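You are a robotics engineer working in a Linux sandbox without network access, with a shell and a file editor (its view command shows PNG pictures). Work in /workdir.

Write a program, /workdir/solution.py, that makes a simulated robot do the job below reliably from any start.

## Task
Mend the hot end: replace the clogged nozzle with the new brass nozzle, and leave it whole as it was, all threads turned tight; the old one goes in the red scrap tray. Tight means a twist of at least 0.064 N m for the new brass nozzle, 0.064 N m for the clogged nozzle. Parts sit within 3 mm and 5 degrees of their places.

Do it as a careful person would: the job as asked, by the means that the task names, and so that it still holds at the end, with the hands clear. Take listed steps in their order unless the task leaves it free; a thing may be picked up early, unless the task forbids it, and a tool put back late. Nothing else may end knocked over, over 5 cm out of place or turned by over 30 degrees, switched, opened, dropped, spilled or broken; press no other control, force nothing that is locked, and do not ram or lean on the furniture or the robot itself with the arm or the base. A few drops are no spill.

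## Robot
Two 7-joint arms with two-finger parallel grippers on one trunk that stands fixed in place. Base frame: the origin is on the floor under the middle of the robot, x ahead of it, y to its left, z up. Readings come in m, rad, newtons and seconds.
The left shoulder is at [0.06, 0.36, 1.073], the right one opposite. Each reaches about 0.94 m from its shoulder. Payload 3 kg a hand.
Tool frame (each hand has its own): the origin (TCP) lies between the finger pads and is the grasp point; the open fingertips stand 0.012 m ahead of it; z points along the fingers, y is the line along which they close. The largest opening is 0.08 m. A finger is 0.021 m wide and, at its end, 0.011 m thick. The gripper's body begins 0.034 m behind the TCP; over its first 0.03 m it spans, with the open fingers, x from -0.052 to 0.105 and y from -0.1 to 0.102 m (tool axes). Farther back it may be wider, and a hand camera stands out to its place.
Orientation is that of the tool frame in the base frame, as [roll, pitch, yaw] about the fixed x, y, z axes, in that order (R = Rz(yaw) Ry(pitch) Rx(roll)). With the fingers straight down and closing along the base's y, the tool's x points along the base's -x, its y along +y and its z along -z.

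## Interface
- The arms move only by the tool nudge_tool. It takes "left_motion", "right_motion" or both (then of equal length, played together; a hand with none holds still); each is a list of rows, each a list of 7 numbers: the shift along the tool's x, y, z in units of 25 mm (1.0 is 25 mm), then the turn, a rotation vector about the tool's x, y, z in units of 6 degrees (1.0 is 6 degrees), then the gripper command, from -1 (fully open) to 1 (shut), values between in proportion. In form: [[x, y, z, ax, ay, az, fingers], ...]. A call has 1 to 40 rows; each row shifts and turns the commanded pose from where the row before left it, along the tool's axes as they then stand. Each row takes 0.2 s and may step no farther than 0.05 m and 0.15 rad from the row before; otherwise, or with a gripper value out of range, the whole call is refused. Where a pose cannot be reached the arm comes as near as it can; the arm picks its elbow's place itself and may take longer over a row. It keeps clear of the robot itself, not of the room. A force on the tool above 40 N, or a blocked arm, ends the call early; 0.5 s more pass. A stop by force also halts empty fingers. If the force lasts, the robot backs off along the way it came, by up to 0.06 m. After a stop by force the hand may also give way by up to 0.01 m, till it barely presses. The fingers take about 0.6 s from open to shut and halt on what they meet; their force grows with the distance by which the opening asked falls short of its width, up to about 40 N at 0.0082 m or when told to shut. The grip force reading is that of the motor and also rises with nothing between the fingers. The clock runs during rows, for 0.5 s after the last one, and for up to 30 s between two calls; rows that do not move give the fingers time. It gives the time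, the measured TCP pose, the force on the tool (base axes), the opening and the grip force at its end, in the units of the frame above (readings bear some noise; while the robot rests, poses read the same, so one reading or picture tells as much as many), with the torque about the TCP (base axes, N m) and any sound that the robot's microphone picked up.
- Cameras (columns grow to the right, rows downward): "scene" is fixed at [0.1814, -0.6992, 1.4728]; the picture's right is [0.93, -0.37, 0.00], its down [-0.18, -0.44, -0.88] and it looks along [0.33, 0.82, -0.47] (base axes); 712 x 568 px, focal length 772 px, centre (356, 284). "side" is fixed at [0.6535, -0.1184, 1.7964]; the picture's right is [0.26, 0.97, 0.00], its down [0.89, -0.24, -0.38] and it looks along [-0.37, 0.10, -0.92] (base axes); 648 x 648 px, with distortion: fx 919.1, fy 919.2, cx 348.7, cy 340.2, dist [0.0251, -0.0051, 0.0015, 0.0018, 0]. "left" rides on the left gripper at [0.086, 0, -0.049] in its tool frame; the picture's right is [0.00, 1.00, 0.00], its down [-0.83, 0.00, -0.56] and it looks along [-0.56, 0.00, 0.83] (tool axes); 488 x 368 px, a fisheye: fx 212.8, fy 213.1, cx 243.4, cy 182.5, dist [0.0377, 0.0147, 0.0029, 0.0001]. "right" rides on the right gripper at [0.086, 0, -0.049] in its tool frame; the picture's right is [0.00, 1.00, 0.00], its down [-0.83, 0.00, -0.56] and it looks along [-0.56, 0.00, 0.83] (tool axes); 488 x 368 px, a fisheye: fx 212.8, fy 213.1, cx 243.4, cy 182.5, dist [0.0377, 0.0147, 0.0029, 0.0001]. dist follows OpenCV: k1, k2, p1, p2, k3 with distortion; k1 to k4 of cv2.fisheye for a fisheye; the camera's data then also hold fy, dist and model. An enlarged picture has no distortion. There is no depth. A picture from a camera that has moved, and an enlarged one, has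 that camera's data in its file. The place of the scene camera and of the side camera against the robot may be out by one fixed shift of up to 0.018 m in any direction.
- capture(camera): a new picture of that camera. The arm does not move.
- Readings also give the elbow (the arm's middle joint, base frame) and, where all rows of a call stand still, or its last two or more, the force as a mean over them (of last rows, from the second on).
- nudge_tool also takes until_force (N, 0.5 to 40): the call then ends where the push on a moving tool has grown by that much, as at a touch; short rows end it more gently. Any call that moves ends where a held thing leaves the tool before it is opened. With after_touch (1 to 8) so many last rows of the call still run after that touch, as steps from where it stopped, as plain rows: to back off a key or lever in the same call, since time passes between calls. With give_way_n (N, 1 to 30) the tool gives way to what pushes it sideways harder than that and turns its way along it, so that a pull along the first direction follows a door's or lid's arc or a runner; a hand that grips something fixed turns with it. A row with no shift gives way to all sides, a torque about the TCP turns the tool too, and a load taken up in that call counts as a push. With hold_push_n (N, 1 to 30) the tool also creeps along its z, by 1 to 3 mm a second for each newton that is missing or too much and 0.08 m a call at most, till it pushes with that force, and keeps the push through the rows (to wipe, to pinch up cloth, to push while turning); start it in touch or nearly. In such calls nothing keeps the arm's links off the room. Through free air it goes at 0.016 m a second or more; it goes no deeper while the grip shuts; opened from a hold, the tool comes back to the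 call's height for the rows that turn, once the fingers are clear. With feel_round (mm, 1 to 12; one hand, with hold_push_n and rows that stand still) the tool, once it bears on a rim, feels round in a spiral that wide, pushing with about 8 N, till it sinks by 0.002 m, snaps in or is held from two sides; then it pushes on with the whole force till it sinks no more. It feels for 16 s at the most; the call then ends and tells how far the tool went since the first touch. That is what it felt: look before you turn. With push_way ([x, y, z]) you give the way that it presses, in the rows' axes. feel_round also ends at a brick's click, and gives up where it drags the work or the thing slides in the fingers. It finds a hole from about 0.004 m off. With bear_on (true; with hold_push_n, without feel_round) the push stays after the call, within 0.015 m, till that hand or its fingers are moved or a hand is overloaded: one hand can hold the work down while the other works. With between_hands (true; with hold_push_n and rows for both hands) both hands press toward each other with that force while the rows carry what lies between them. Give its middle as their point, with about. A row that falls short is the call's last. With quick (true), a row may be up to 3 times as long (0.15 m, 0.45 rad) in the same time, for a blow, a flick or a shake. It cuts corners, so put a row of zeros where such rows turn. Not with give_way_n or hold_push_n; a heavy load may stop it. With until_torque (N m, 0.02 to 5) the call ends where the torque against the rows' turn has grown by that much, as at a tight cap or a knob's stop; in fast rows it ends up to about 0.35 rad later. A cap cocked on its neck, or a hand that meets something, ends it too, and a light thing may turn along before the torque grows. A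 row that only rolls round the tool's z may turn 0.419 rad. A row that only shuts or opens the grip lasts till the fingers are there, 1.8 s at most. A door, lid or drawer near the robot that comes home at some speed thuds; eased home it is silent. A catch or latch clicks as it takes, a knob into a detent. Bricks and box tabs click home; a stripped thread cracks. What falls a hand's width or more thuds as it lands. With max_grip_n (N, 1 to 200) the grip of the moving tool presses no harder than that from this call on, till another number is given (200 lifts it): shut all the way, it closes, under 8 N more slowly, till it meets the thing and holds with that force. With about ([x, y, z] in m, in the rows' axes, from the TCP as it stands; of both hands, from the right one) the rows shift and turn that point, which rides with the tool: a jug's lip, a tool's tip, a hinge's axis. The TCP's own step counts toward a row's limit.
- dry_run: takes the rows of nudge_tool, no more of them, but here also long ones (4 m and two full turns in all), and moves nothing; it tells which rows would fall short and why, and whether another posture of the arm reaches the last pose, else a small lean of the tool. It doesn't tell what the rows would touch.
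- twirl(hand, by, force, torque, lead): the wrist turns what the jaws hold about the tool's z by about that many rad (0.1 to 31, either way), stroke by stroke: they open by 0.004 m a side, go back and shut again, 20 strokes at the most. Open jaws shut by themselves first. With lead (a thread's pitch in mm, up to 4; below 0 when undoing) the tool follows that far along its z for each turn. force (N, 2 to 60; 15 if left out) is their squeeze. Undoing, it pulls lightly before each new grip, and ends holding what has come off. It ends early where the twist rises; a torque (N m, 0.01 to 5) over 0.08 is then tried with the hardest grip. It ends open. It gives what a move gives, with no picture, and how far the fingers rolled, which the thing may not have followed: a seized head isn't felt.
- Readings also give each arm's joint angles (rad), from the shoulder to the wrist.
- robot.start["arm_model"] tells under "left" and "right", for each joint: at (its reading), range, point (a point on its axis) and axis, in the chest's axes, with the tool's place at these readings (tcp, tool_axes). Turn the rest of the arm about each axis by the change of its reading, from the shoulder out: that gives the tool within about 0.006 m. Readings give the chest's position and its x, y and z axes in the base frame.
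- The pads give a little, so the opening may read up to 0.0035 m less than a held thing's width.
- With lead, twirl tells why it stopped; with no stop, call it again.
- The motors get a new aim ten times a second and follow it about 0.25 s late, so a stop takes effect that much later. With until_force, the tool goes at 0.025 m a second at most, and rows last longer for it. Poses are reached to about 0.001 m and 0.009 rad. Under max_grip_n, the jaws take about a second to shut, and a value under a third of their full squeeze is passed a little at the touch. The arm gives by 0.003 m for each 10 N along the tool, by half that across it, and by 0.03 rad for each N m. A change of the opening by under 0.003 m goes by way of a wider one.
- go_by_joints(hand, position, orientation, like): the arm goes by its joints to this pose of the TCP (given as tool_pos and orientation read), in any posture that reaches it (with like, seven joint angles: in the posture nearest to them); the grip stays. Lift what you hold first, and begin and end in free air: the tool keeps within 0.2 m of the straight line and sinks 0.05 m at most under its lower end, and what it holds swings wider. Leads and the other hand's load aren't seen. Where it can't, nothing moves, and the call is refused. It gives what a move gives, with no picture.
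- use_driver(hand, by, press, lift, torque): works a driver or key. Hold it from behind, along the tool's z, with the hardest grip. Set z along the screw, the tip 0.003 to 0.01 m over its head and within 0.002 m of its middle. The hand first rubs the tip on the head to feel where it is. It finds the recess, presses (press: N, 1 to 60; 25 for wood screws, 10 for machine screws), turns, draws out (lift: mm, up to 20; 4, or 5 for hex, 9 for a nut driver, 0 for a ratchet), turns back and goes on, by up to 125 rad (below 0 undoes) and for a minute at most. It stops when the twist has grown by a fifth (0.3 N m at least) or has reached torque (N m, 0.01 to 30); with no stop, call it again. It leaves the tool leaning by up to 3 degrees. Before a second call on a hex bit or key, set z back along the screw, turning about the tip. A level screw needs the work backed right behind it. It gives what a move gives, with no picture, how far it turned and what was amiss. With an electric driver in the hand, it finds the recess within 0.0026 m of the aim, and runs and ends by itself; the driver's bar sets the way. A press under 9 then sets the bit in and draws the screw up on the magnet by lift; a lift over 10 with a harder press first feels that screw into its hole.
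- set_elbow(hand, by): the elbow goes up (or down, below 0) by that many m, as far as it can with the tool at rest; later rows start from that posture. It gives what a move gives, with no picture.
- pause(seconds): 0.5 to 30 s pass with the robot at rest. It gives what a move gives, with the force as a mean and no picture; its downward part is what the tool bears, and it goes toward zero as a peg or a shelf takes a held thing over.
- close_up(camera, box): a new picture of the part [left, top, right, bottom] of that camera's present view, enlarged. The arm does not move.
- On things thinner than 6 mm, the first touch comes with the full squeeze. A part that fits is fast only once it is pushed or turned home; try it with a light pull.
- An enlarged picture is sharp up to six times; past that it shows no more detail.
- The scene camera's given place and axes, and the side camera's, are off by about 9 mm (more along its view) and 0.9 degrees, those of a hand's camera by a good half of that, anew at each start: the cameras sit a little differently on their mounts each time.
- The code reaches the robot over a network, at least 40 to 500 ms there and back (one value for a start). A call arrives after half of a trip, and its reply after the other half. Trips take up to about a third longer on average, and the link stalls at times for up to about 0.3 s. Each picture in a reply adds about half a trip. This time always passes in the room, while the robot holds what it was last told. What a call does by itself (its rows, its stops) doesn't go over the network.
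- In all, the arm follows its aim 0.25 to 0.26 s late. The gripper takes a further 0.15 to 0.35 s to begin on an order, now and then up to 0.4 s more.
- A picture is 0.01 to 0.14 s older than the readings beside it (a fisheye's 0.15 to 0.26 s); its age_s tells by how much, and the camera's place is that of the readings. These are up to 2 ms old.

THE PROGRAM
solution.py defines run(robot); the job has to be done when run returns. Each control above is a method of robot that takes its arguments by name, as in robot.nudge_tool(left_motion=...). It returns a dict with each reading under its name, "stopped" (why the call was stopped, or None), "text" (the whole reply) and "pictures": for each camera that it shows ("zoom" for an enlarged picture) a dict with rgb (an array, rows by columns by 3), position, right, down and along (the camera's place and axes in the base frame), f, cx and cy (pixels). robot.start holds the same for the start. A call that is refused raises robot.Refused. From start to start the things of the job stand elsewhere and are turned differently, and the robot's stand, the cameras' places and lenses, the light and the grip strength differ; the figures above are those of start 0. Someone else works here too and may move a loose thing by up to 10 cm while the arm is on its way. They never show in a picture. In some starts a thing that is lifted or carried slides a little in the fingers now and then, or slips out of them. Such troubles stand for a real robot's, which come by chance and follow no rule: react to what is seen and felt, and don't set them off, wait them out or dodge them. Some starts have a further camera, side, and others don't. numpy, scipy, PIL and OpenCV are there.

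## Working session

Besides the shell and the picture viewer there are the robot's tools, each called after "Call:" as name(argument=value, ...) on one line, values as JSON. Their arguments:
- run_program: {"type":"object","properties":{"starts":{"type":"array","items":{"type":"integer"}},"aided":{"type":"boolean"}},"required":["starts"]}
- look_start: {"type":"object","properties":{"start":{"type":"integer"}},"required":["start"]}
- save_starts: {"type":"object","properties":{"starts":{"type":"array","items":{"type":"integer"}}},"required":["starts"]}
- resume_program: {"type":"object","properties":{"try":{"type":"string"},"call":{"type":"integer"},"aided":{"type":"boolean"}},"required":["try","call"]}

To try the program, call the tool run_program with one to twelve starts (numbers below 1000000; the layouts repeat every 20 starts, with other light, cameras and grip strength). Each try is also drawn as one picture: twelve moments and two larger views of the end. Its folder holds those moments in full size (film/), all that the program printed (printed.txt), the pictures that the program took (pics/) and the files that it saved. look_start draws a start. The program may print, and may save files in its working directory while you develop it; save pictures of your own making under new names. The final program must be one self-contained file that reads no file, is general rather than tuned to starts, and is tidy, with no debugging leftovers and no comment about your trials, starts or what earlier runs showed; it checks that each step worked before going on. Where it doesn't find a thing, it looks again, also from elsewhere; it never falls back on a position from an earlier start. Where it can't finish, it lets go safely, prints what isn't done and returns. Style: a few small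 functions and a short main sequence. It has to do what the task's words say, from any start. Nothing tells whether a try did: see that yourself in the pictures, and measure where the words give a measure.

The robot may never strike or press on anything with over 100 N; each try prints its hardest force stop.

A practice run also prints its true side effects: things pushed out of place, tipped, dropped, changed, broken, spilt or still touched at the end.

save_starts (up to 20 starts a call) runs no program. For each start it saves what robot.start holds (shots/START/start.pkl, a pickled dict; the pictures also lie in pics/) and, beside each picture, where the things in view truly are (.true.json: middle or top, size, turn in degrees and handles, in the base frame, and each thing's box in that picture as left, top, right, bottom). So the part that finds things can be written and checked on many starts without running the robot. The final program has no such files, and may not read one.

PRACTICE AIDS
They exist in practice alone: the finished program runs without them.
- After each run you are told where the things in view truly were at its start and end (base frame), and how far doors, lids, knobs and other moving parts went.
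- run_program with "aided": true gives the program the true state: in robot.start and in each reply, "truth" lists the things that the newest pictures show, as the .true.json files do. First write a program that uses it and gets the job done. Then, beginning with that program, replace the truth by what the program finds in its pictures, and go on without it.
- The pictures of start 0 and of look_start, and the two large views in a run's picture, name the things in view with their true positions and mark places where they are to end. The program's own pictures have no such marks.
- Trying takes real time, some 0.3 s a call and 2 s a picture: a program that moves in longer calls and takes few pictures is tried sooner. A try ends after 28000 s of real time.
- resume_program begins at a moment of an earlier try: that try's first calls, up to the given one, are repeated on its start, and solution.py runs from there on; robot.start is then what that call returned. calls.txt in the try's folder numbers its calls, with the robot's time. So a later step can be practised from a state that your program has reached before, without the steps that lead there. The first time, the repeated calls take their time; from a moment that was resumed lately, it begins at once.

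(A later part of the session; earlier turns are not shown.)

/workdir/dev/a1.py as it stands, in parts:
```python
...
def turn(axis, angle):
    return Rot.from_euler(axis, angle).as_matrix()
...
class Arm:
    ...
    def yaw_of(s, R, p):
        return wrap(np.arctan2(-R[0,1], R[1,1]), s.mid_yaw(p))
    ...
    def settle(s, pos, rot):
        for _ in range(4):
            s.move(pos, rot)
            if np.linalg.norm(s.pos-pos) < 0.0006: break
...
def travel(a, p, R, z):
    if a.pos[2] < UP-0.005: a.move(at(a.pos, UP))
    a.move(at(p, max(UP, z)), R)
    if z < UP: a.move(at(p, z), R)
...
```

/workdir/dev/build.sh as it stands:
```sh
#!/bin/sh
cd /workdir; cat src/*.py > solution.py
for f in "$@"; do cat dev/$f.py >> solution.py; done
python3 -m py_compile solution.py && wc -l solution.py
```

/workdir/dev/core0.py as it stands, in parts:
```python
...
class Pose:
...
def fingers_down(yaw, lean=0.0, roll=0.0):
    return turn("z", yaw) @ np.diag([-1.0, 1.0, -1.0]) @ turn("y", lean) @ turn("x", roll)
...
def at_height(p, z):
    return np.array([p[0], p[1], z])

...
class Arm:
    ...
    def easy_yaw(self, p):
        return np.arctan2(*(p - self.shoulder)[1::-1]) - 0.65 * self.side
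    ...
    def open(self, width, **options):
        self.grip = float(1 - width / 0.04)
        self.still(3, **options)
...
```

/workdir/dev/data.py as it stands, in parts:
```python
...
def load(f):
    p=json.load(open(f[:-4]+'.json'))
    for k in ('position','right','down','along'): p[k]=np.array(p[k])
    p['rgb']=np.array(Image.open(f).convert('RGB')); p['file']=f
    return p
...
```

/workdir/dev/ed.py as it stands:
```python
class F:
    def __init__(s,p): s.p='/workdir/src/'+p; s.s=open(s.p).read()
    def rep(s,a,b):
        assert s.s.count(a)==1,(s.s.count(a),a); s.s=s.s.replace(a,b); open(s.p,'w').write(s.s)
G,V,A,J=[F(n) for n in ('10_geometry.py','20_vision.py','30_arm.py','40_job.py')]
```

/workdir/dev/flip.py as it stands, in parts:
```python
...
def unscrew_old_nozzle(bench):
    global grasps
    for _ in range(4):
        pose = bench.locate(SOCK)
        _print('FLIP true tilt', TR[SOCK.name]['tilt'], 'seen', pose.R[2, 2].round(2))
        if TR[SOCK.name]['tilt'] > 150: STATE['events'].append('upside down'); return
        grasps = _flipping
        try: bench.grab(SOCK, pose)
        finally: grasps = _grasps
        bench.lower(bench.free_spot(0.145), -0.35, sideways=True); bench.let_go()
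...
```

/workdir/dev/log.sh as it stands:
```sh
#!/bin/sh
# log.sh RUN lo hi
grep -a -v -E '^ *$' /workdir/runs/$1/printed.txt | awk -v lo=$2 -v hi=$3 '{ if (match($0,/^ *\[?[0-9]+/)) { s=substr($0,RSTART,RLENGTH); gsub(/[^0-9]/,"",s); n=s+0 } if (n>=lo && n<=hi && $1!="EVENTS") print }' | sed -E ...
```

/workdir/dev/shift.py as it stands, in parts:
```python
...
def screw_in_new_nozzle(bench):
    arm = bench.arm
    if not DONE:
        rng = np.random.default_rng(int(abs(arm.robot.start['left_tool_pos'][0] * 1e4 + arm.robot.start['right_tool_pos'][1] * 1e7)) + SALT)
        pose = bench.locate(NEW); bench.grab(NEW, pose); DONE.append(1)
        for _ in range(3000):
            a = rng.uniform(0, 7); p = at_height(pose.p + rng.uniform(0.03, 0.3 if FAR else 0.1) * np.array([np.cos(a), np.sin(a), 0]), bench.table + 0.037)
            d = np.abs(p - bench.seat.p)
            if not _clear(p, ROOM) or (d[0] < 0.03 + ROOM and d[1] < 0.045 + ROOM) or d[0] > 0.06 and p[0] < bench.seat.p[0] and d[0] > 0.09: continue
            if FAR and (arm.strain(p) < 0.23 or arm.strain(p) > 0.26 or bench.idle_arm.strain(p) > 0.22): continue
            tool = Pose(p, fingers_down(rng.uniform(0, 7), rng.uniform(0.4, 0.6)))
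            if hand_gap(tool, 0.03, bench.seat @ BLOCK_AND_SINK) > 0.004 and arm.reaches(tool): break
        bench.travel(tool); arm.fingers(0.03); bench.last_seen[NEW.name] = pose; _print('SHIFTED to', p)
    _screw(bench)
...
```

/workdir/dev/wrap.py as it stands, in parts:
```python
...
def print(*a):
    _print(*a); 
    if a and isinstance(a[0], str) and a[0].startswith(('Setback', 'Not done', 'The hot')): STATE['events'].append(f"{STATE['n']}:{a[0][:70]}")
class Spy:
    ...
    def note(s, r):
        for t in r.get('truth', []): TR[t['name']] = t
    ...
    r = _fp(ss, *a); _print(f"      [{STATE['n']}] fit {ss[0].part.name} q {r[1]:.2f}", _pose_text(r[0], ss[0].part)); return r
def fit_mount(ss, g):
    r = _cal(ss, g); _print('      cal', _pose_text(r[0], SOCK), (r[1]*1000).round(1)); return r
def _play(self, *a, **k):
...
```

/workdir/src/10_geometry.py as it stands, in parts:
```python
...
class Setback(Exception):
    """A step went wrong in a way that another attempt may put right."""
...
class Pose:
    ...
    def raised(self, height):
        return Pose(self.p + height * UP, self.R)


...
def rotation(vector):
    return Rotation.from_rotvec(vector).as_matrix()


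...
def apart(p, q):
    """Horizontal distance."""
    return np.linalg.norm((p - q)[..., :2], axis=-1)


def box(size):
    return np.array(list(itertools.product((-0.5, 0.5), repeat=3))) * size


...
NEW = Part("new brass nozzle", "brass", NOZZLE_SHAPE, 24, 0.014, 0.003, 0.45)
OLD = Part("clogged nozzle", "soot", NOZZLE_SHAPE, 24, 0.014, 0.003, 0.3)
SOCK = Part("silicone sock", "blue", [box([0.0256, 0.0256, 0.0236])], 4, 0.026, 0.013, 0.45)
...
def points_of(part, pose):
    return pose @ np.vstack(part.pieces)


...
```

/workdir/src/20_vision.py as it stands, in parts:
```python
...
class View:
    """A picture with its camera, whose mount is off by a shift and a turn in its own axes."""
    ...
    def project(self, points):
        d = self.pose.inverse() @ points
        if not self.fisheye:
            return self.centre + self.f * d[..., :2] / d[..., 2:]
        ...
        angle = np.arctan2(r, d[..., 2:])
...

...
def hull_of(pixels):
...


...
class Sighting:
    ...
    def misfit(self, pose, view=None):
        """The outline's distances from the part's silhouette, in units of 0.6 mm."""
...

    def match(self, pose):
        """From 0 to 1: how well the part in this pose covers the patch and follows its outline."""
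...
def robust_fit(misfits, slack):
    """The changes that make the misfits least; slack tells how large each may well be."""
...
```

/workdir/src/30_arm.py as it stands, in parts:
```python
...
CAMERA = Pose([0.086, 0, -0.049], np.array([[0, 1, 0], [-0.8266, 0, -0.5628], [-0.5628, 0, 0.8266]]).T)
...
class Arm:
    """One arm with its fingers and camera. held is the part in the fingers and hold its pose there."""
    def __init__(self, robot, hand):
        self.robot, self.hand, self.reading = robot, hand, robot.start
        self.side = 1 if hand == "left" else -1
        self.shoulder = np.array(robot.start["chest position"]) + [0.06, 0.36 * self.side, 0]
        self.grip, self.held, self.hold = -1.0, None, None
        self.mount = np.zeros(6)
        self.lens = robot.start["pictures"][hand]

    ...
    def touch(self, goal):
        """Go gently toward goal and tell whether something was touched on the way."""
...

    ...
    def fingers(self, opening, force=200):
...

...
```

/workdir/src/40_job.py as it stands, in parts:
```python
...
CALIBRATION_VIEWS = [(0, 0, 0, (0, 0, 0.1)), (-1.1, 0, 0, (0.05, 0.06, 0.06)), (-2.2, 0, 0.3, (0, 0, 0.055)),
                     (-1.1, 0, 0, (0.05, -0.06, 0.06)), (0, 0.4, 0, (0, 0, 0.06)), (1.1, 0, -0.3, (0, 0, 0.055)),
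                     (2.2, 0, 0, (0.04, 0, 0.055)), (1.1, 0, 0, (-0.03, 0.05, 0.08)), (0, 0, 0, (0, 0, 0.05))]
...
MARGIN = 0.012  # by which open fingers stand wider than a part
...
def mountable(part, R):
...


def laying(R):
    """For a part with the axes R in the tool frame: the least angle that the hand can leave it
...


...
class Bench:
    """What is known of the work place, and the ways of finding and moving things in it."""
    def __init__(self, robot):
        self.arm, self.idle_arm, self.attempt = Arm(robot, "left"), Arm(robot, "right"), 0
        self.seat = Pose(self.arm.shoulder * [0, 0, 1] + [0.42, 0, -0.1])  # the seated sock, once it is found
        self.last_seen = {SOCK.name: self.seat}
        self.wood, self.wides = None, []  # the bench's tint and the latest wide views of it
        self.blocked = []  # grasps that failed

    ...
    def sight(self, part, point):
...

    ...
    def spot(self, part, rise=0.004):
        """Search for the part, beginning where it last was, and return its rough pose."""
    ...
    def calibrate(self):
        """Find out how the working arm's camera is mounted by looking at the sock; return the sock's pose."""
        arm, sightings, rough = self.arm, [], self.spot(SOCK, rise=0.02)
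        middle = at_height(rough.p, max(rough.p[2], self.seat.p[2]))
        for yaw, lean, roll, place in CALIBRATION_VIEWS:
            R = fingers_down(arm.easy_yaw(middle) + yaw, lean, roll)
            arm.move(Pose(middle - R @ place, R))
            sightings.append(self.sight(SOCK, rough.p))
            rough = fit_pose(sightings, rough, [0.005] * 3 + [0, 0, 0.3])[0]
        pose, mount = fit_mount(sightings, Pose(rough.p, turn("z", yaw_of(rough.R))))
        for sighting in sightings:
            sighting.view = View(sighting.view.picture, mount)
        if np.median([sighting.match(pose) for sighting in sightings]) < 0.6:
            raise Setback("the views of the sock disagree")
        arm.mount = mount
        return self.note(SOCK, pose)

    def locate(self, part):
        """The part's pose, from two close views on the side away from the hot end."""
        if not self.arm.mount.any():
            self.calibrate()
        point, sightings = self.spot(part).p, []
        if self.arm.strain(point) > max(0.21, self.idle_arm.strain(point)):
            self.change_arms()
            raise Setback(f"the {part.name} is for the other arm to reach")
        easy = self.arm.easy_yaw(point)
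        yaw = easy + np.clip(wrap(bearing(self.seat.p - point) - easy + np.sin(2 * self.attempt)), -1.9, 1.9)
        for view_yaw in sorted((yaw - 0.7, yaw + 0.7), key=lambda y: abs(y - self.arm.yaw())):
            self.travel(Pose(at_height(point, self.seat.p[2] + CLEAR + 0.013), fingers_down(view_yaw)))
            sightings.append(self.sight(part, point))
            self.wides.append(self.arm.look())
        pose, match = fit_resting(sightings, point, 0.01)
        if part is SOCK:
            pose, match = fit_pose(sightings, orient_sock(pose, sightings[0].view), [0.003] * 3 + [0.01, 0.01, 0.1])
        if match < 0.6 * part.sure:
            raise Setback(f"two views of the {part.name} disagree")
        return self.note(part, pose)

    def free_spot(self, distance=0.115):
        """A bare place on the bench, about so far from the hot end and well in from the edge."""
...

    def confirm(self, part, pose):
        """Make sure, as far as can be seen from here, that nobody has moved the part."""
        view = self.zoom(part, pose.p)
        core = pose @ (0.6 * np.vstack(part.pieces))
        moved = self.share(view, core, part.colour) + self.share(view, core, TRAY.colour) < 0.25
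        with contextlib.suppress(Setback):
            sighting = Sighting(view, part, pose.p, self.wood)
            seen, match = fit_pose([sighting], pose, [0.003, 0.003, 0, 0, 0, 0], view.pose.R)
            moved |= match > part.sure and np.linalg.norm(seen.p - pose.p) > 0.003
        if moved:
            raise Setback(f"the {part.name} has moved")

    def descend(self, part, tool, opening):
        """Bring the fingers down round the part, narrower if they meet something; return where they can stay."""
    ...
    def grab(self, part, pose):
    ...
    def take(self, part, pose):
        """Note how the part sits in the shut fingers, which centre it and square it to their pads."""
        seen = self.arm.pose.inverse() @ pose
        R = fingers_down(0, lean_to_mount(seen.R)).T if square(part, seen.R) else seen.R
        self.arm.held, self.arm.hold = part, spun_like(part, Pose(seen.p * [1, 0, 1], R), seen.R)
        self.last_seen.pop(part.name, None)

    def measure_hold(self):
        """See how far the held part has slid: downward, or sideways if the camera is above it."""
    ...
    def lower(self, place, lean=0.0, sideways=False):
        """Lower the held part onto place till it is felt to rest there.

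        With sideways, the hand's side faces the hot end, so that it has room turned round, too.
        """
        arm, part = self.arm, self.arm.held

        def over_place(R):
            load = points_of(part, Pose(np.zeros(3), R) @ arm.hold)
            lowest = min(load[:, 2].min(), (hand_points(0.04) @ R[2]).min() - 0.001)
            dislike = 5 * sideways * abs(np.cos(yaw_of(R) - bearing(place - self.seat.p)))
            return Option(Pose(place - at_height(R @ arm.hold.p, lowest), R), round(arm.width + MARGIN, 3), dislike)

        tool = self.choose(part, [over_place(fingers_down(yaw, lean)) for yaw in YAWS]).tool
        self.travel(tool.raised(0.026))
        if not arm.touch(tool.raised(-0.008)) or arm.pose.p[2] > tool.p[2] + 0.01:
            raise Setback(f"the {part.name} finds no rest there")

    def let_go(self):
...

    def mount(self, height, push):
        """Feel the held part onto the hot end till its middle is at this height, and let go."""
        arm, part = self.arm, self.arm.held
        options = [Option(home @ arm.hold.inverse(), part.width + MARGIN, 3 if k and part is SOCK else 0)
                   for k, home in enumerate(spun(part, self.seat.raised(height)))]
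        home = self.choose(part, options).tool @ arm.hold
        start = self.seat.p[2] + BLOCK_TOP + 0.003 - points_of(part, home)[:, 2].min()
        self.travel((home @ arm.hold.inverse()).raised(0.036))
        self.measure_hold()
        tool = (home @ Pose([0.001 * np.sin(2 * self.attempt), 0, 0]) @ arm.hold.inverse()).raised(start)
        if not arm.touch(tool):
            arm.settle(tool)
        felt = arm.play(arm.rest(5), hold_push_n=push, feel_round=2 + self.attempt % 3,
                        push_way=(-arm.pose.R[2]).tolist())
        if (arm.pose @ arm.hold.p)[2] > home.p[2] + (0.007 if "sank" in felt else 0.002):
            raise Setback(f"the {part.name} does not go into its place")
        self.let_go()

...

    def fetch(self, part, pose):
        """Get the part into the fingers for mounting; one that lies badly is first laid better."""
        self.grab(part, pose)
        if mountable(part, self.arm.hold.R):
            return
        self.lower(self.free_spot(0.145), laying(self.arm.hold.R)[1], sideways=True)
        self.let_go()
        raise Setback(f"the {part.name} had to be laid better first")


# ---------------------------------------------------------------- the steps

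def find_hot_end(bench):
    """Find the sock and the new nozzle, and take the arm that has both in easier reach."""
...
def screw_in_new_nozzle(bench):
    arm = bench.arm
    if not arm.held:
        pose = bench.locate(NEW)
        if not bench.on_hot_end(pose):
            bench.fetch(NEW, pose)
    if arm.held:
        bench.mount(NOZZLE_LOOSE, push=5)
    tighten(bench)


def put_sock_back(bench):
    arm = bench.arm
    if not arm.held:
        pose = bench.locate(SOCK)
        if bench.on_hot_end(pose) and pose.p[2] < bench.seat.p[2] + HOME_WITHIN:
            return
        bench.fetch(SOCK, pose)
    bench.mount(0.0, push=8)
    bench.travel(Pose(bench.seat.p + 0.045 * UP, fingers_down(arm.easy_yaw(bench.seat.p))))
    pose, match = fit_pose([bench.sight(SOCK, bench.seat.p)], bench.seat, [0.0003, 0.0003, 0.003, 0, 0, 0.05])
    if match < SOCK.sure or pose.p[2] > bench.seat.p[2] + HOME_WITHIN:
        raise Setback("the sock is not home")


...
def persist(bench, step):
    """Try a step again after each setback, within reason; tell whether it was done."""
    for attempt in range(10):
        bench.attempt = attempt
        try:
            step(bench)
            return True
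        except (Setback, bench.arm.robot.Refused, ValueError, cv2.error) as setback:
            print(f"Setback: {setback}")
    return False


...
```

```bash
cd /workdir/dev && python3 - <<'E'
from ed import *
s=V.s; a=s.index("def fit_mount"); 
V.rep(s[a:],'''def fit_mount(sightings, guess, mount):
    """The sock's pose and the camera mount's error, near those given, that together fit all the sightings."""
    def pose(d):
        return Pose(guess.p + d[:3], turn("z", d[3]) @ guess.R)

    d = robust_fit(lambda d: [s.misfit(pose(d), View(s.view.picture, mount + d[4:])) for s in sightings],
                   [0.02] * 3 + [0.3] + [0.004] * 3 + [0.007] * 3)
    return pose(d), mount + d[4:]


''')
s=J.s; a=s.index("        arm, sightings, rough = self.arm, [], self.spot(SOCK, rise=0.02)"); b=s.index("        return self.note(SOCK, pose)")
J.rep(s[a:b],'''        arm, sightings = self.arm, []
        arm.mount = np.zeros(6)
        rough = self.spot(SOCK, rise=0.02)
        middle, pose = at_height(rough.p, max(rough.p[2], self.seat.p[2])), Pose(rough.p, turn("z", yaw_of(rough.R)))
        for yaw, lean, roll, place in CALIBRATION_VIEWS:
            R = fingers_down(arm.easy_yaw(middle) + yaw, lean, roll)
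            arm.move(Pose(middle - R @ place, R))
            sightings.append(self.sight(SOCK, pose.p))
            pose, arm.mount = fit_mount(sightings, pose, arm.mount)
        for sighting in sightings:
            sighting.view = View(sighting.view.picture, arm.mount)
        if np.median([sighting.match(pose) for sighting in sightings]) < 0.6:
            raise Setback("the views of the sock disagree")
        arm.calibrated = True
''')
J.rep("if not self.arm.mount.any():","if not self.arm.calibrated:")
A.rep("        self.mount = np.zeros(6)\n","        self.mount, self.calibrated = np.zeros(6), False\n")
J.rep('''        self.travel(tool.raised(0.026))
        if not arm.touch(tool.raised(-0.008)) or arm.pose.p[2] > tool.p[2] + 0.01:
''','''        self.travel(tool.raised(0.026))
        if not arm.touch(tool.raised(-0.008)) or arm.pose.p[2] > tool.p[2] + 0.01:
            self.blocked.append(tool)
''')
s=J.s; a=s.index("    def fetch(self, part, pose):"); b=s.index("\n\n# ---------------------------------------------------------------- the steps")
J.rep("\n"+s[a:b],"")
J.rep('''        """Feel the held part onto the hot end till its middle is at this height, and let go."""
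        arm, part = self.arm, self.arm.held
''','''        """Feel the held part onto the hot end till its middle is at this height, and let go."""
        arm, part = self.arm, self.arm.held
        if not mountable(part, arm.hold.R):
            self.lower(self.free_spot(0.145), laying(arm.hold.R)[1], sideways=True)
            self.let_go()
            raise Setback(f"the {part.name} had to be laid better first")
''')
J.rep("bench.fetch(NEW, pose)","bench.grab(NEW, pose)")
J.rep("bench.fetch(SOCK, pose)","bench.grab(SOCK, pose)")
J.rep("self.blocked = []  # grasps that failed","self.blocked = []  # tool poses at which a grasp or a set-down failed")
E
sed -i 's/^def fit_mount(ss, g):/def fit_mount(ss, g, m):/; s/r = _cal(ss, g);/r = _cal(ss, g, m);/' wrap.py
cat > synth.py <<'E'
# calibration against a drawn sock, with large mount errors
import glob,pickle,time,sys
exec(''.join(open(f).read() for f in sorted(glob.glob('/workdir/src/*.py'))))
start=pickle.load(open('/workdir/shots/0/start.pkl','rb'))
class Fake:
    def __init__(s,err,sock): s.start=start; s.err=err; s.sock=sock
    def draw(s,pic,shape):
        pic=dict(pic,rgb=np.zeros((*shape,3),np.uint8)); pic['rgb'][:]=(190,150,60)
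        h=hull_of(View(pic,s.err).project(points_of(SOCK,s.sock)))
        cv2.fillConvexPoly(pic['rgb'],np.round(h*16).astype(np.int32),(40,90,190),cv2.LINE_8,4); return pic
    def cam(s):
        c=s.arm.pose@CAMERA; return dict(s.arm.lens,position=c.p,**dict(zip(('right','down','along'),c.R.T)))
    def capture(s,camera): return {'pictures':{camera:s.draw(s.cam(),(368,488))}}
    def close_up(s,camera,box):
        v=View(s.cam(),np.zeros(6)); q=(np.array([box[0]+box[2],box[1]+box[3]])/2-v.centre)/v.f; r=np.linalg.norm(q); a=r
        for _ in range(6): a=r/np.polyval(v.fisheye,a*a)
        R=v.pose.R@rotation(np.array([-q[1],q[0],0])/r*a); half=(box[2]-box[0])/2/v.f[0]
        return {'pictures':{'zoom':s.draw(dict(position=v.pose.p,right=R[:,0],down=R[:,1],along=R[:,2],f=240/np.tan(half),cx=240,cy=240),(480,480))}}
def move(self,goal,stride=1):
    self.reading=dict(self.reading,**{self.hand+'_tool_pos':goal.p,self.hand+'_orientation':Rotation.from_matrix(goal.R).as_euler('xyz')})
Arm.move=move
print(start['pictures']['left'].keys())
E
python3 synth.py; grep -n "mount" ../src/20_vision.py | head; cat ../runs/040_start73/pics/$(ls ../runs/040_start73/pics | grep zoom.json | head -1)
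```

```text
dict_keys(['position', 'right', 'down', 'along', 'f', 'cx', 'cy', 'fy', 'dist', 'model', 'age_s', 'rgb'])
4:    """A picture with its camera, whose mount is off by a shift and a turn in its own axes."""
6:    def __init__(self, picture, mount):
9:        self.pose = Pose(picture["position"], axes) @ Pose(mount[:3], rotation(mount[3:]))
179:def fit_mount(sightings, guess, mount):
180:    """The sock's pose and the camera mount's error, near those given, that together fit all the sightings."""
184:    d = robust_fit(lambda d: [s.misfit(pose(d), View(s.view.picture, mount + d[4:])) for s in sightings],
186:    return pose(d), mount + d[4:]
{"position": [0.3349, 0.0013, 1.1996], "right": [-0.0003, 1.0, -0.0007], "down": [0.8263, 0.0007, 0.5632], "along": [0.5632, -0.0004, -0.8263], "f": 936.2, "cx": 766.5, "cy": 1006.8, "age_s": 0.237}
```

```bash
cd /workdir/dev && python3 - <<'E'
s=open('synth.py').read()
a=s.index("        v=View(s.cam(),np.zeros(6)); q="); b=s.index("def move(")
s=s[:a]+"""        v=View(s.cam(),np.zeros(6)); pts=[]
        for u in ((box[0],box[1]),(box[2],box[1]),(box[0],box[3]),(box[2],box[3])):
            q=(np.array(u)-v.centre)/v.f; r=np.linalg.norm(q)+1e-9; a=r
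            for _ in range(6): a=r/np.polyval(v.fisheye,a*a)
            pts.append(q/r*np.tan(a))
        pts=np.array(pts); lo=np.array([pts[[0,2],0].mean(),pts[[0,1],1].mean()]); hi=np.array([pts[[1,3],0].mean(),pts[[2,3],1].mean()]); f=480/(hi-lo).max()
        return {'pictures':{'zoom':s.draw(dict(position=v.pose.p,right=v.pose.R[:,0],down=v.pose.R[:,1],along=v.pose.R[:,2],f=f,cx=-lo[0]*f,cy=-lo[1]*f),tuple(((hi-lo)*f).astype(int)[::-1]))}}
"""+s[b:].replace("print(start['pictures']['left'].keys())","""
from multiprocessing import Pool
def trial(k):
    rng=np.random.default_rng(k); err=rng.normal(size=6)*[0.007,0.007,0.012,0.012,0.012,0.012]
    sock=Pose([rng.uniform(0.28,0.49),rng.uniform(-0.09,0.11),0.972]); rob=Fake(err,sock); b=Bench(rob); rob.arm=b.arm; t=time.process_time()
    try:
        b.seat=b.spot(SOCK,rise=0.05); p=b.calibrate(); return np.linalg.norm(p.p-sock.p)*1000,np.linalg.norm(err[:3])*1000,time.process_time()-t,''
    except Setback as e: return 99,np.linalg.norm(err[:3])*1000,0,str(e)
cv2.setNumThreads(1)
r=[trial(k) for k in range(int(sys.argv[1]))]
print('error mm: median %.2f max %.2f'%(np.median([x[0] for x in r]),max(x[0] for x in r)),'largest mount %.0f'%max(x[1] for x in r),'cpu %.1f'%np.mean([x[2] for x in r]))
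print([(round(x[0],1),round(x[1]),x[3]) for x in r if x[0]>1])
""")
open('synth.py','w').write(s)
E
time OMP_NUM_THREADS=1 OPENBLAS_NUM_THREADS=1 python3 synth.py 120
```

```text
error mm: median 0.04 max 99.00 largest mount 34 cpu 1.3
[(99, 27, 'the silicone sock is not where it was'), (99, 32, 'the silicone sock is not where it was'), (99, 32, 'the silicone sock is not where it was'), (99, 19, 'the silicone sock is not where it was'), (99, 25, 'the silicone sock is not where it was'), (99, 32, 'the silicone sock is not where it was')]
real	2m45.909s
user	2m35.248s
sys	0m8.446s
```

```bash
cd /workdir; grep -a -h "^ *cal " runs/0[12]*/printed.txt runs/032*/printed.txt | sed -E 's/.*\) *\[([^]]*)\]$/\1/' | python3 -c "
import sys,numpy as np
m=[l.split() for l in sys.stdin]; m=np.array([[float(x) for x in l] for l in m if len(l)==6]); m=m[np.unique((m[:,:3]/3).round(),axis=0,return_index=True)[1]]
print(len(m),m.std(0).round(1),np.abs(m).max(0),np.sort(np.linalg.norm(m[:,:3],axis=1))[-8:].round(1))"
```

```text
45 [4.  2.6 6.4 5.4 5.4 4. ] [ 8.1  5.8 16.7 13.8 14.8  9.3] [10.7 10.8 11.4 11.8 11.9 12.5 13.4 17. ]
```

```bash
cd /workdir; dev/build.sh wrap flip; awk 'length>120 {print FILENAME": "FNR": "length}' src/*.py
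```

```text
1030 solution.py
```

Call:
run_program(starts=[73,78,72,76,70], aided=true)

```text
start 73: the program ran to its end; ended at 347 s after 184 calls; force stops 0; side effects: none; picture: runs/041_start73/film.png
truly, at the start (base frame, m): new brass nozzle middle [0.425, -0.107, 0.913], turned -151.0 degrees; silicone sock middle [0.335, -0.09, 0.972], turned -90.0 degrees; clogged nozzle middle [0.335, -0.09, 0.976], turned -90.0 degrees; scrap top [0.412, 0.012, 0.904], turned 100.0 degrees; nozzle holder middle [0.325, 0.045, 0.907], turned -90.0 degrees; red scrap tray middle [0.412, 0.012, 0.911], turned 100.0 degrees; sanding block middle [0.535, 0.115, 0.914], turned -18.0 degrees; printed box cover middle [0.54, -0.01, 0.907], turned -99.0 degrees; sponge middle [0.56, 0.225, 0.916]; filament end middle [0.499, 0.285, 0.901], turned -90.0 degrees; peeled brim middle [0.635, -0.024, 0.9], turned 40.0 degrees; printed test pin middle [0.67, 0.085, 0.925], turned -90.0 degrees
truly, at the end (base frame, m): new brass nozzle middle [0.425, -0.107, 0.913], turned -151.0 degrees; silicone sock middle [0.335, -0.09, 0.972], turned -90.0 degrees; clogged nozzle middle [0.335, -0.09, 0.976], turned -90.0 degrees; scrap top [0.412, 0.012, 0.904], turned 100.0 degrees
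7 nudge [ 0.333  -0.0881  1.3044] yaw -96 lean 0 w 0.0381  
184  346.6 nudge [0.4392 0.5586 1.3018] yaw 0 lean -0 w 0.0381  
The hot end is mended.
                                                                                                                                                                                                                                                                                                                                                                                                                                                                                                                                                                                                                                                                                                                                                                                                                                                                                                                                                                                                                                                                                                                                                                                                                                                                                                                                                                                                                                                                                                                                                                                                                                                                                                                                                                                                                                                                                                                                                                                                                                                                                                                                                                                                                                                                                        
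EVENTS 64:Setback: the silicone sock has moved ; upside down ; 151:Setback: the silicone sock had to be laid better first ; 184:The hot end is mended.

start 78: the program ran to its end; ended at 289 s after 178 calls; force stops 0; side effects: none; picture: runs/041_start78/film.png
truly, at the start (base frame, m): new brass nozzle middle [0.459, 0.128, 0.913], turned 4.0 degrees; silicone sock middle [0.385, 0.06, 0.972], turned -90.0 degrees; clogged nozzle middle [0.385, 0.06, 0.976], turned -90.0 degrees; scrap top [0.471, 0.011, 0.904], turned 47.0 degrees; sponge middle [0.61, 0.375, 0.916]; filament end middle [0.549, 0.435, 0.901], turned -90.0 degrees; sanding block middle [0.585, 0.265, 0.914], turned -18.0 degrees; red scrap tray middle [0.471, 0.011, 0.911], turned 47.0 degrees; spare build plate middle [0.64, 0.54, 0.902], turned -83.0 degrees; printed test pin middle [0.72, 0.235, 0.925], turned -90.0 degrees; printed fit gauge middle [0.75, 0.3, 0.914], turned -70.0 degrees; bed glue tin middle [0.77, 0.41, 0.91], turned -114.0 degrees; nozzle holder middle [0.375, 0.195, 0.907], turned -90.0 degrees; felt dauber middle [0.785, 0.5, 0.935], turned -90.0 degrees; printed box cover middle [0.59, 0.14, 0.907], turned -99.0 degrees; peeled brim middle [0.685, 0.126, 0.9], turned 40.0 degrees
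truly, at the end (base frame, m): new brass nozzle middle [0.459, 0.128, 0.913], turned 4.0 degrees; silicone sock middle [0.385, 0.06, 0.972], turned 90.0 degrees; clogged nozzle middle [0.385, 0.06, 0.976], turned -90.0 degrees; scrap top [0.471, 0.011, 0.904], turned 47.0 degrees; filament end middle [0.549, 0.435, 0.901], turned -90.0 degrees; spare build plate middle [0.64, 0.54, 0.902], turned -83.0 degrees
 -0.8 -0.1] (true tilt 0 yaw 90.0)
177  284.6 nudge [0.386  0.0604 1.3025] yaw -80 lean -0 w 0.0376  
178  288.6 nudge [0.4411 0.5596 1.3035] yaw 0 lean -0 w 0.0376  
The hot end is mended.
                                                                                                                                                                                                                                                                                                                                                                                                                                                                                                                                                                                                                                                                                                                                                                                                                                                                                                                                                                                                                                                                                                                                                                                                                                                                                                                                                                                                                                                                                                                                                                                                                                                                                                                                                                                                                                                                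                                                                                                                                                                                                                                                                                                                                                                                                                        
EVENTS upside down ; 143:Setback: the silicone sock had to be laid better first ; 178:The hot end is mended.

start 72: the program ran to its end; ended at 528 s after 256 calls; force stops 0; side effects: none; picture: runs/041_start72/film.png
truly, at the start (base frame, m): new brass nozzle middle [0.219, 0.017, 0.913], turned -179.0 degrees; silicone sock middle [0.285, -0.04, 0.972], turned -90.0 degrees; clogged nozzle middle [0.285, -0.04, 0.976], turned -90.0 degrees; scrap top [0.368, -0.026, 0.904], turned 74.0 degrees; printed test pin middle [0.62, 0.135, 0.925], turned -90.0 degrees; printed fit gauge middle [0.65, 0.2, 0.914], turned -70.0 degrees; sponge middle [0.51, 0.275, 0.916]; sanding block middle [0.485, 0.165, 0.914], turned -18.0 degrees; bed glue tin middle [0.67, 0.31, 0.91], turned -114.0 degrees; peeled brim middle [0.585, 0.026, 0.9], turned 40.0 degrees; soaking tub middle [0.76, 0.08, 0.938], turned -90.0 degrees; printed box cover middle [0.49, 0.04, 0.907], turned -99.0 degrees; sample tray middle [0.71, -0.14, 0.914], turned -90.0 degrees; glue tin lid middle [0.74, 0.25, 0.904], turned -90.0 degrees; felt dauber middle [0.685, 0.4, 0.935], turned -90.0 degrees; filament end middle [0.449, 0.335, 0.901], turned -90.0 degrees
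truly, at the end (base frame, m): new brass nozzle middle [0.219, 0.017, 0.913], turned -179.0 degrees; silicone sock middle [0.374, -0.128, 0.913], turned -90.0 degrees; clogged nozzle middle [0.285, -0.04, 0.976], turned -90.0 degrees; scrap top [0.368, -0.025, 0.904], turned 74.0 degrees; spare build plate middle [0.54, 0.44, 0.902], turned -83.0 degrees
                                                                                                                                                                                                                                                                                                                                                                                                                                                                                                                                                                                                                                                                                                                                                                                                                                                                                                                                                                                                                                                                                                                                                                                                                                                                                                                                                                                                                                                                                                                                                                                                                                                                                                                                                                                                                                                                                                                                           
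EVENTS upside down ; 144:Setback: the silicone sock has moved ; 169:Setback: the silicone sock slipped out of the fingers ; 195:Setback: the silicone sock does not go into its place ; 202:Setback: the silicone sock does not go into its place ; 209:Setback: the silicone sock does not go into its place ; 216:Setback: the silicone sock does not go into its place ; 223:Setback: the silicone sock does not go into its place ; 230:Setback: the silicone sock does not go into its place ; 238:Setback: the silicone sock does not go into its place ; 245:Setback: the silicone sock does not go into its place ; 256:Not done: put sock back

start 76: the program ran to its end; ended at 312 s after 213 calls; force stops 0; side effects: none; picture: runs/041_start76/film.png
truly, at the start (base frame, m): new brass nozzle middle [0.534, 0.048, 0.913], turned -37.0 degrees; silicone sock middle [0.485, -0.04, 0.972], turned -90.0 degrees; clogged nozzle middle [0.485, -0.04, 0.976], turned -90.0 degrees; scrap top [0.554, -0.1, 0.904], turned -108.0 degrees; sanding block middle [0.685, 0.165, 0.914], turned -18.0 degrees; nozzle holder middle [0.475, 0.095, 0.907], turned -90.0 degrees; sponge middle [0.71, 0.275, 0.916]; printed box cover middle [0.69, 0.04, 0.907], turned -99.0 degrees; filament end middle [0.65, 0.335, 0.901], turned -90.0 degrees; red scrap tray middle [0.554, -0.1, 0.911], turned -108.0 degrees; printed test pin middle [0.82, 0.135, 0.925], turned -90.0 degrees; peeled brim middle [0.785, 0.026, 0.9], turned 40.0 degrees; printed fit gauge middle [0.85, 0.2, 0.914], turned -70.0 degrees
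truly, at the end (base frame, m): new brass nozzle middle [0.534, 0.048, 0.913], turned -37.0 degrees; silicone sock middle [0.485, -0.04, 0.972], turned -180.0 degrees; clogged nozzle middle [0.485, -0.04, 0.976], turned -90.0 degrees; scrap top [0.554, -0.1, 0.904], turned -108.0 degrees
                                                                                                                                                                                                                                                                                                                                                                                                                                                                                                                                                                                                                                                                                                                                                                                                                                                                                                                                                                                                                                                                                                                                                                                                                                                                                                                                                                                                                                                                                                                                                                                                                                                                                                                                                                                                                                                                                                                                                                                                                                                                                                                                                             
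EVENTS upside down ; 141:Setback: it found no way there; nothing moved ; 145:Setback: it found no way there; nothing moved ; 148:Setback: it found no way there; nothing moved ; 151:Setback: it found no way there; nothing moved ; 154:Setback: it found no way there; nothing moved ; 158:Setback: the silicone sock finds no rest there ; 171:Setback: the silicone sock had to be laid better first ; 208:The hot end is mended.

start 70: the program ran to its end; ended at 375 s after 185 calls; force stops 0; side effects: none; picture: runs/041_start70/film.png
truly, at the start (base frame, m): new brass nozzle middle [0.239, 0.089, 0.913], turned 162.0 degrees; silicone sock middle [0.335, 0.06, 0.972], turned -90.0 degrees; clogged nozzle middle [0.335, 0.06, 0.976], turned -90.0 degrees; scrap top [0.41, 0.143, 0.904], turned 105.0 degrees; sanding block middle [0.535, 0.265, 0.914], turned -18.0 degrees; sponge middle [0.56, 0.375, 0.916]; red scrap tray middle [0.41, 0.143, 0.911], turned 105.0 degrees; nozzle holder middle [0.325, 0.195, 0.907], turned -90.0 degrees; printed box cover middle [0.54, 0.14, 0.907], turned -99.0 degrees; filament end middle [0.5, 0.435, 0.901], turned -90.0 degrees; printed test pin middle [0.67, 0.235, 0.925], turned -90.0 degrees; peeled brim middle [0.635, 0.126, 0.9], turned 40.0 degrees; printed fit gauge middle [0.7, 0.3, 0.914], turned -70.0 degrees; bed glue tin middle [0.72, 0.41, 0.91], turned -114.0 degrees; spare build plate middle [0.59, 0.54, 0.902], turned -83.0 degrees
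truly, at the end (base frame, m): new brass nozzle middle [0.239, 0.089, 0.913], turned 162.0 degrees; silicone sock middle [0.335, 0.06, 0.972], turned -180.0 degrees; clogged nozzle middle [0.335, 0.06, 0.976], turned -90.0 degrees; scrap top [0.41, 0.143, 0.904], turned 105.0 degrees; filament end middle [0.5, 0.435, 0.901], turned -90.0 degrees; spare build plate middle [0.59, 0.54, 0.902], turned -83.0 degrees; sponge middle [0.56, 0.375, 0.916]
6 -0.3] (true tilt 0 yaw -180.0)
184  369.7 nudge [0.3334 0.0601 1.3035] yaw 94 lean 0 w 0.0376  
185  374.6 nudge [ 0.4397 -0.5602  1.3013] yaw -0 lean -0 w 0.0376  
The hot end is mended.
                                                                                                                                                                                                                                                                                                                                                                                                                                                                                                                                                                                                                                                                                                                                                                                                                                                                                                                                                                                                                                                                                                                                                                                                                                                                                                                                                                                                                                                                                                                                                                                                                                                                                                                                                                                                                          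                                                                                                                                                                                                                                                                                                                                                                                                                                                              
EVENTS upside down ; 149:Setback: the silicone sock had to be laid better first ; 185:The hot end is mended.
```

```bash
cd /workdir; dev/log.sh 041_start72 168 210 300 | grep -a -v "rest1\|dry" | sed -E "s/\| stopped in row [0-9]+ \([a-z ]+\)//; s/the (left|right) tool went since the first touch//" | cut -c1-215; echo; dev/log.sh 041_start76 134 172 200 | cut -c1-160
```

```text
168 317.6 [ 0.4087 -0.2249 1.0211] yaw -124 lean -20 w 0.0255 hold [ 3.5 -0. 8.9] true [3.2 0.3 8.5] tilt 180 
169 323.6 [ 0.3974 -0.1661 1.0205] yaw 107 lean 28 w 0.0 hold [ 3.5 -0. 8.9] true [-128.2 73.5 51. ] tilt 107 heard: thud : the held thing left the tool
Setback: the silicone sock slipped out of the fingers
170 328.7 [ 0.3979 -0.1665 1.1493] yaw 0 lean 0 w 0.0 
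173 332.7 [ 0.2998 -0.101 1.0118] yaw 20 lean 0 w 0.0 
176 337.5 [ 0.2984 -0.1002 1.0146] yaw 100 lean 0 w 0.0 
 [178] rest2 silicone sock q 0.35 [ 0.2998 -0.1028 0.9156] tilt 0 head -55 yaw 70.9 err [-1.2 -1.8 -0.4] (true tilt 107 yaw -113.0)
 [178] fit silicone sock q 0.39 [ 0.3001 -0.1025 0.9156] tilt 91 head -110 yaw -110.4 err [-0.9 -1.5 -0.4] (true tilt 107 yaw -113.0)
180 342.0 [ 0.2984 -0.1001 1.0146] yaw 100 lean 0 w 0.038 g200 
181 344.7 [ 0.2975 -0.1099 1.0139] yaw 70 lean -20 w 0.038 
182 346.5 [ 0.2986 -0.1104 0.9485] yaw 70 lean -20 w 0.038 
 [183] fit silicone sock q 0.56 [ 0.3001 -0.1012 0.9172] tilt 91 head -110 yaw 69.6 err [-0.9 -0.2 1.2] (true tilt 107 yaw -113.0)
184 349.3 [ 0.296 -0.1107 0.9206] yaw 70 lean -20 w 0.038 {'until_force': 3} 
185 350.9 [ 0.2962 -0.1103 0.9191] yaw 69 lean -20 w 0.038 
186 352.4 [ 0.2973 -0.1105 0.9193] yaw 69 lean -20 w 0.038 
 [187] fit silicone sock q 0.48 [ 0.3002 -0.1008 0.9179] tilt 91 head -110 yaw 69.6 err [-0.8 0.2 1.9] (true tilt 107 yaw -113.0)
188 355.4 [ 0.2973 -0.1105 0.9192] yaw 69 lean -20 w 0.0259 g30 
190 358.7 [ 0.2964 -0.1103 1.0361] yaw 70 lean -20 w 0.0259 hold [-6.7 0. 6.3] true [-8.3 -0.1 6.3] tilt 106 
191 364.4 [ 0.2893 -0.039 1.038 ] yaw 0 lean 71 w 0.0259 hold [-6.7 0. 6.3] true [-9. 0.1 7.7] tilt 15 
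192 366.0 [ 0.29 -0.0404 1.016 ] yaw -0 lean 70 w 0.0259 hold [-6.7 0. 6.3] true [-9. 0.3 7.5] tilt 15 
 [193] fit silicone sock q 0.40 [ 0.288 -0.0404 1.0076] tilt 0 head -138 yaw -0.3 err [ 2. -0.4 2.6] (true tilt 15 yaw 0.0)
194 368.5 [ 0.2862 -0.0397 0.9943] yaw -0 lean 71 w 0.0259 {'until_force': 3} hold [-7.3 0. 4.7] true [-9.3 -0.3 7.7] tilt 15 
195 373.8 [ 0.286 -0.0403 0.9919] yaw 0 lean 70 w 0.0259 {'hold_push_n': 8, 'feel_round': 4} hold [-7.3 0. 4.7] true [-8.9 0.3 7.4] tilt 15 : [-0.0001, -0.0007, 0.0002] : it sank and bears again, or is held from two
Setback: the silicone sock does not go into its place
197 376.3 [ 0.2844 -0.0411 1.0381] yaw 0 lean 70 w 0.0259 hold [-7.3 0. 4.7] true [-9.3 0. 6.9] tilt 15 
198 377.8 [ 0.2877 -0.0397 1.0383] yaw -0 lean 71 w 0.0259 hold [-7.3 0. 4.7] true [-9.4 -0.3 7.2] tilt 15 
199 379.3 [ 0.288 -0.0402 1.0155] yaw 0 lean 71 w 0.0259 hold [-7.3 0. 4.7] true [-8.6 0.3 7.3] tilt 15 
 [200] fit silicone sock q 0.43 [ 0.2863 -0.0402 1.0071] tilt 0 head 107 yaw 0.4 err [ 2.3 -0.2 2.1] (true tilt 15 yaw 0.0)
201 382.4 [ 0.2854 -0.0397 0.9939] yaw -0 lean 71 w 0.0259 {'until_force': 3} hold [-7.4 0. 4.4] true [-9.1 -0.4 6.8] tilt 15 stopped in row 3 (right hand): the force on the tool changed by as much as was asked
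202 389.2 [ 0.2859 -0.0405 0.992 ] yaw -0 lean 71 w 0.0259 {'hold_push_n': 8, 'feel_round': 2} hold [-7.4 0. 4.4] true [-9.1 -0.7 7.3] tilt 15 : [0.0002, -0.0009, 0.0002] : it sank and bears again, or is held from t
Setback: the silicone sock does not go into its place
204 391.7 [ 0.2862 -0.0406 1.0394] yaw -0 lean 71 w 0.0259 hold [-7.4 0. 4.4] true [-9.4 0.4 7.7] tilt 15 
205 393.2 [ 0.2869 -0.0399 1.0387] yaw -0 lean 70 w 0.0259 hold [-7.4 0. 4.4] true [-8.8 -0.1 7.3] tilt 15 
206 394.7 [ 0.2861 -0.038 1.0145] yaw -0 lean 70 w 0.0259 hold [-7.4 0. 4.4] true [-9.5 0. 7.7] tilt 15 
 [207] fit silicone sock q 0.46 [ 0.2844 -0.038 1.0061] tilt 0 head 169 yaw -0.1 err [ 2.4 -0. 2.1] (true tilt 15 yaw 0.0)
208 397.5 [ 0.2889 -0.0407 0.9958] yaw -0 lean 70 w 0.0259 {'until_force': 3} hold [-7.4 0. 4.4] true [-8.9 -0.3 7.3] tilt 15 stopped in row 2 (right hand): the force on the tool changed by as much as was asked
209 413.2 [ 0.2859 -0.0392 0.992 ] yaw -1 lean 71 w 0.0259 {'hold_push_n': 8, 'feel_round': 3} hold [-7.4 0. 4.4] true [-9.1 0.4 7.3] tilt 14 : [-0.003, 0.0015, -0.0037] : it sank and bears again, or is held from tw
Setback: the silicone sock does not go into its place

 [134] fit silicone sock q 0.89 [0.6015 0.0349 0.9118] tilt 180 head -67 yaw 30.0 err [ 0.5 -1.1 -0.2] (true tilt 180 yaw 30.0)
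135 210.8 [0.6021 0.0357 0.9219] yaw -150 lean -20 w 0.0256 g30 
136 dry right hand would fall short: (row 16: the arm is stretched; short by 0.003 m and 0.052 rad; another posture of the arm reaches the last pose
138 213.3 [0.6001 0.0347 1.022 ] yaw -150 lean -20 w 0.0256 hold [ 2.8 0. 10. ] true [3. 0.5 9.6] tilt 180 
139 220.1 [0.569 0.0763 1.0204] yaw 37 lean 30 w 0.0256 hold [ 2.8 0. 10. ] true [3.1 0.2 9.3] tilt 130 right hand out of reach, approached as far as the arm ca
140 220.9 [0.5669 0.0758 1.0198] yaw 34 lean 31 w 0.0256 hold [ 2.8 0. 10. ] true [2.5 0.1 9.4] tilt 129 right hand out of reach, approached as far as the arm c
141 221.7 [0.5652 0.0745 1.0269] yaw 34 lean 31 w 0.0256 hold [ 2.8 0. 10. ] true [2.5 0.5 9.6] tilt 129 right hand out of reach, approached as far as the arm c
Setback: it found no way there; nothing moved
142 dry right hand would fall short: (row 1: the arm is stretched; short by 0.006 m and 0.052 rad; another posture of the arm reaches the last pose)
144 223.2 [0.5616 0.0737 1.025 ] yaw 26 lean 33 w 0.0256 hold [ 2.8 0. 10. ] true [2.6 0.4 8.9] tilt 127 right hand out of reach, approached as far as the arm c
145 223.9 [0.5609 0.0725 1.0271] yaw 27 lean 33 w 0.0256 hold [ 2.8 0. 10. ] true [ 3.1 -0.2 9.4] tilt 127 right hand out of reach, approached as far as the arm
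Setback: it found no way there; nothing moved
147 225.0 [0.5592 0.073 1.0263] yaw 24 lean 34 w 0.0256 hold [ 2.8 0. 10. ] true [2.9 0.1 9.6] tilt 126 right hand out of reach, approached as far as the arm ca
148 225.8 [0.5578 0.0727 1.0314] yaw 24 lean 34 w 0.0256 hold [ 2.8 0. 10. ] true [2.4 0.2 9.4] tilt 126 right hand out of reach, approached as far as the arm c
Setback: it found no way there; nothing moved
150 226.9 [0.5561 0.0729 1.031 ] yaw 21 lean 35 w 0.0256 hold [ 2.8 0. 10. ] true [ 2.8 -0.2 9.3] tilt 125 right hand out of reach, approached as far as the arm
151 227.7 [0.5538 0.072 1.0404] yaw 21 lean 35 w 0.0256 hold [ 2.8 0. 10. ] true [ 2.4 -0.4 9.5] tilt 125 right hand out of reach, approached as far as the arm 
Setback: it found no way there; nothing moved
153 228.9 [0.552 0.075 1.0369] yaw 16 lean 37 w 0.0256 hold [ 2.8 0. 10. ] true [3. 0.1 9.7] tilt 123 right hand out of reach, approached as far as the arm can:
154 229.7 [0.5498 0.0739 1.0447] yaw 16 lean 37 w 0.0256 hold [ 2.8 0. 10. ] true [2.9 0.2 9.4] tilt 123 right hand out of reach, approached as far as the arm c
Setback: it found no way there; nothing moved
156 232.2 [0.5553 0.095 1.0231] yaw -15 lean 50 w 0.0256 hold [ 2.8 0. 10. ] true [ 2.4 -0.2 9.2] tilt 110 
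157 233.8 [0.552 0.0985 0.9458] yaw -15 lean 50 w 0.0256 hold [ 2.8 0. 10. ] true [3.1 0.1 9.6] tilt 110 
158 235.3 [0.5532 0.0965 0.9306] yaw -15 lean 50 w 0.0256 {'until_force': 3} hold [ 2.8 0. 10. ] true [2. 0.3 9.5] tilt 110 stopped in row 3 (right hand): the f
Setback: the silicone sock finds no rest there
159 dry right hand would fall short: (row 2: the arm is stretched; short by 0.003 m and 0.279 rad; another posture of the arm reaches the last pose)
160 dry right hand would fall short: (row 2: the arm is stretched; short by 0.004 m and 0.209 rad; no clear posture reaches the last pose from here)
161 dry right hand would fall short: (row 2: the arm is stretched; short by 0.003 m and 0.279 rad; another posture of the arm reaches the last pose)
162 dry right hand would fall short: (row 2: the arm is stretched; short by 0.004 m and 0.227 rad; no clear posture reaches the last pose from here)
163 dry right hand would fall short: (row 2: the arm is stretched; short by 0.004 m and 0.244 rad; no clear posture reaches the last pose from here;
164 dry right hand would fall short: (row 2: the arm is stretched; short by 0.003 m and 0.244 rad; no clear posture reaches the last pose from here;
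165 dry right hand would fall short: (row 2: the arm is stretched; short by 0.003 m and 0.279 rad; no clear posture reaches the last pose from here;
167 238.3 [0.5564 0.0966 1.0208] yaw -15 lean 50 w 0.0256 hold [ 2.8 0. 10. ] true [2.7 0.2 9.1] tilt 110 
168 240.6 [0.5492 0.0893 1.0196] yaw -60 lean 50 w 0.0256 hold [ 2.8 0. 10. ] true [2.8 0.2 9. ] tilt 110 
169 242.2 [0.5502 0.0902 0.9462] yaw -60 lean 50 w 0.0256 hold [ 2.8 0. 10. ] true [2.5 0.2 9.5] tilt 110 
170 244.2 [0.549 0.0931 0.9204] yaw -60 lean 50 w 0.0256 {'until_force': 3} hold [ 2.8 0. 10. ] true [ 2.7 -0.4 10. ] tilt 110 stopped in row 4 (right hand): th
171 246.0 [0.549 0.0931 0.9203] yaw -60 lean 50 w 0.0377 g200 
Setback: the silicone sock had to be laid better first
172 248.2 [0.5493 0.0928 1.0164] yaw -60 lean 50 w 0.0377 
```

```bash
cd /workdir/dev && python3 - <<'E'
from ed import *
J.rep('''        self.travel(tool.raised(0.026))
        if not arm.touch(tool.raised(-0.008)) or arm.pose.p[2] > tool.p[2] + 0.01:
            self.blocked.append(tool)
            raise Setback(f"the {part.name} finds no rest there")
''','''        with self.trying(tool):
            self.travel(tool.raised(0.026))
            if not arm.touch(tool.raised(-0.008)) or arm.pose.p[2] > tool.p[2] + 0.01:
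                raise Setback(f"the {part.name} finds no rest there")
''')
J.rep('''        self.blocked.append(tool)
        arm.fingers(opening)
        self.travel(tool.raised(0.03))
        self.confirm(part, pose)
        arm.settle(self.descend(part, tool, opening))
        self.confirm(part, pose)
        arm.fingers(0, force=30)
        if not part.width - 0.004 < arm.width < opening - MARGIN + 0.002:
            arm.fingers(opening)
            raise Setback(f"the fingers missed the {part.name}")
        self.blocked.pop()
        self.take(part, pose)
''','''        with self.trying(tool):
            arm.fingers(opening)
            self.travel(tool.raised(0.03))
            self.confirm(part, pose)
            arm.settle(self.descend(part, tool, opening))
            self.confirm(part, pose)
            arm.fingers(0, force=30)
            if not part.width - 0.004 < arm.width < opening - MARGIN + 0.002:
                arm.fingers(opening)
                raise Setback(f"the fingers missed the {part.name}")
        self.take(part, pose)
''')
J.rep('''    def confirm(self, part, pose):
''','''    @contextlib.contextmanager
    def trying(self, tool):
        """Unless what follows goes well, shun this tool pose from now on."""
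        self.blocked.append(tool)
        yield
        self.blocked.pop()

    def confirm(self, part, pose):
''')
J.rep('''        if not mountable(part, arm.hold.R):
            self.lower(''','''        self.tries += 1
        if self.tries > 2 or not mountable(part, arm.hold.R):
            self.lower(''')
J.rep('''        """Feel the held part onto the hot end till its middle is at this height, and let go."""
''','''        """Feel the held part onto the hot end till its middle is at this height, and let go.

        One that is held badly, or has twice failed to go on, is laid down to be taken anew.
        """
''')
J.rep('''had to be laid better first")''','''has to be taken anew")''')
J.rep('''        self.last_seen.pop(part.name, None)
''','''        self.last_seen.pop(part.name, None)
        self.tries = 0
''')
J.rep('''        self.arm, self.idle_arm, self.attempt = Arm(robot, "left"), Arm(robot, "right"), 0
''','''        self.arm, self.idle_arm = Arm(robot, "left"), Arm(robot, "right")
        self.attempt, self.tries = 0, 0  # at the present step, and at mounting the part as it is held
''')
J.rep("for attempt in range(10):","for attempt in range(15):")
E
cd ..; cat > dev/askew.py <<'E'

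# ======== development: the first hold of each part for mounting is believed 15 degrees off what it is
_take, SEEN = Bench.take, set()
def _askew(self, part, pose):
    _take(self, part, pose)
    if part is not OLD and apart(pose.p, self.seat.p) > 0.02 and part.name not in SEEN:
        SEEN.add(part.name); self.arm.hold = Pose(self.arm.hold.p, turn('y', 0.26) @ self.arm.hold.R)
Bench.take = _askew
E
dev/build.sh wrap askew
```

```text
1029 solution.py
```

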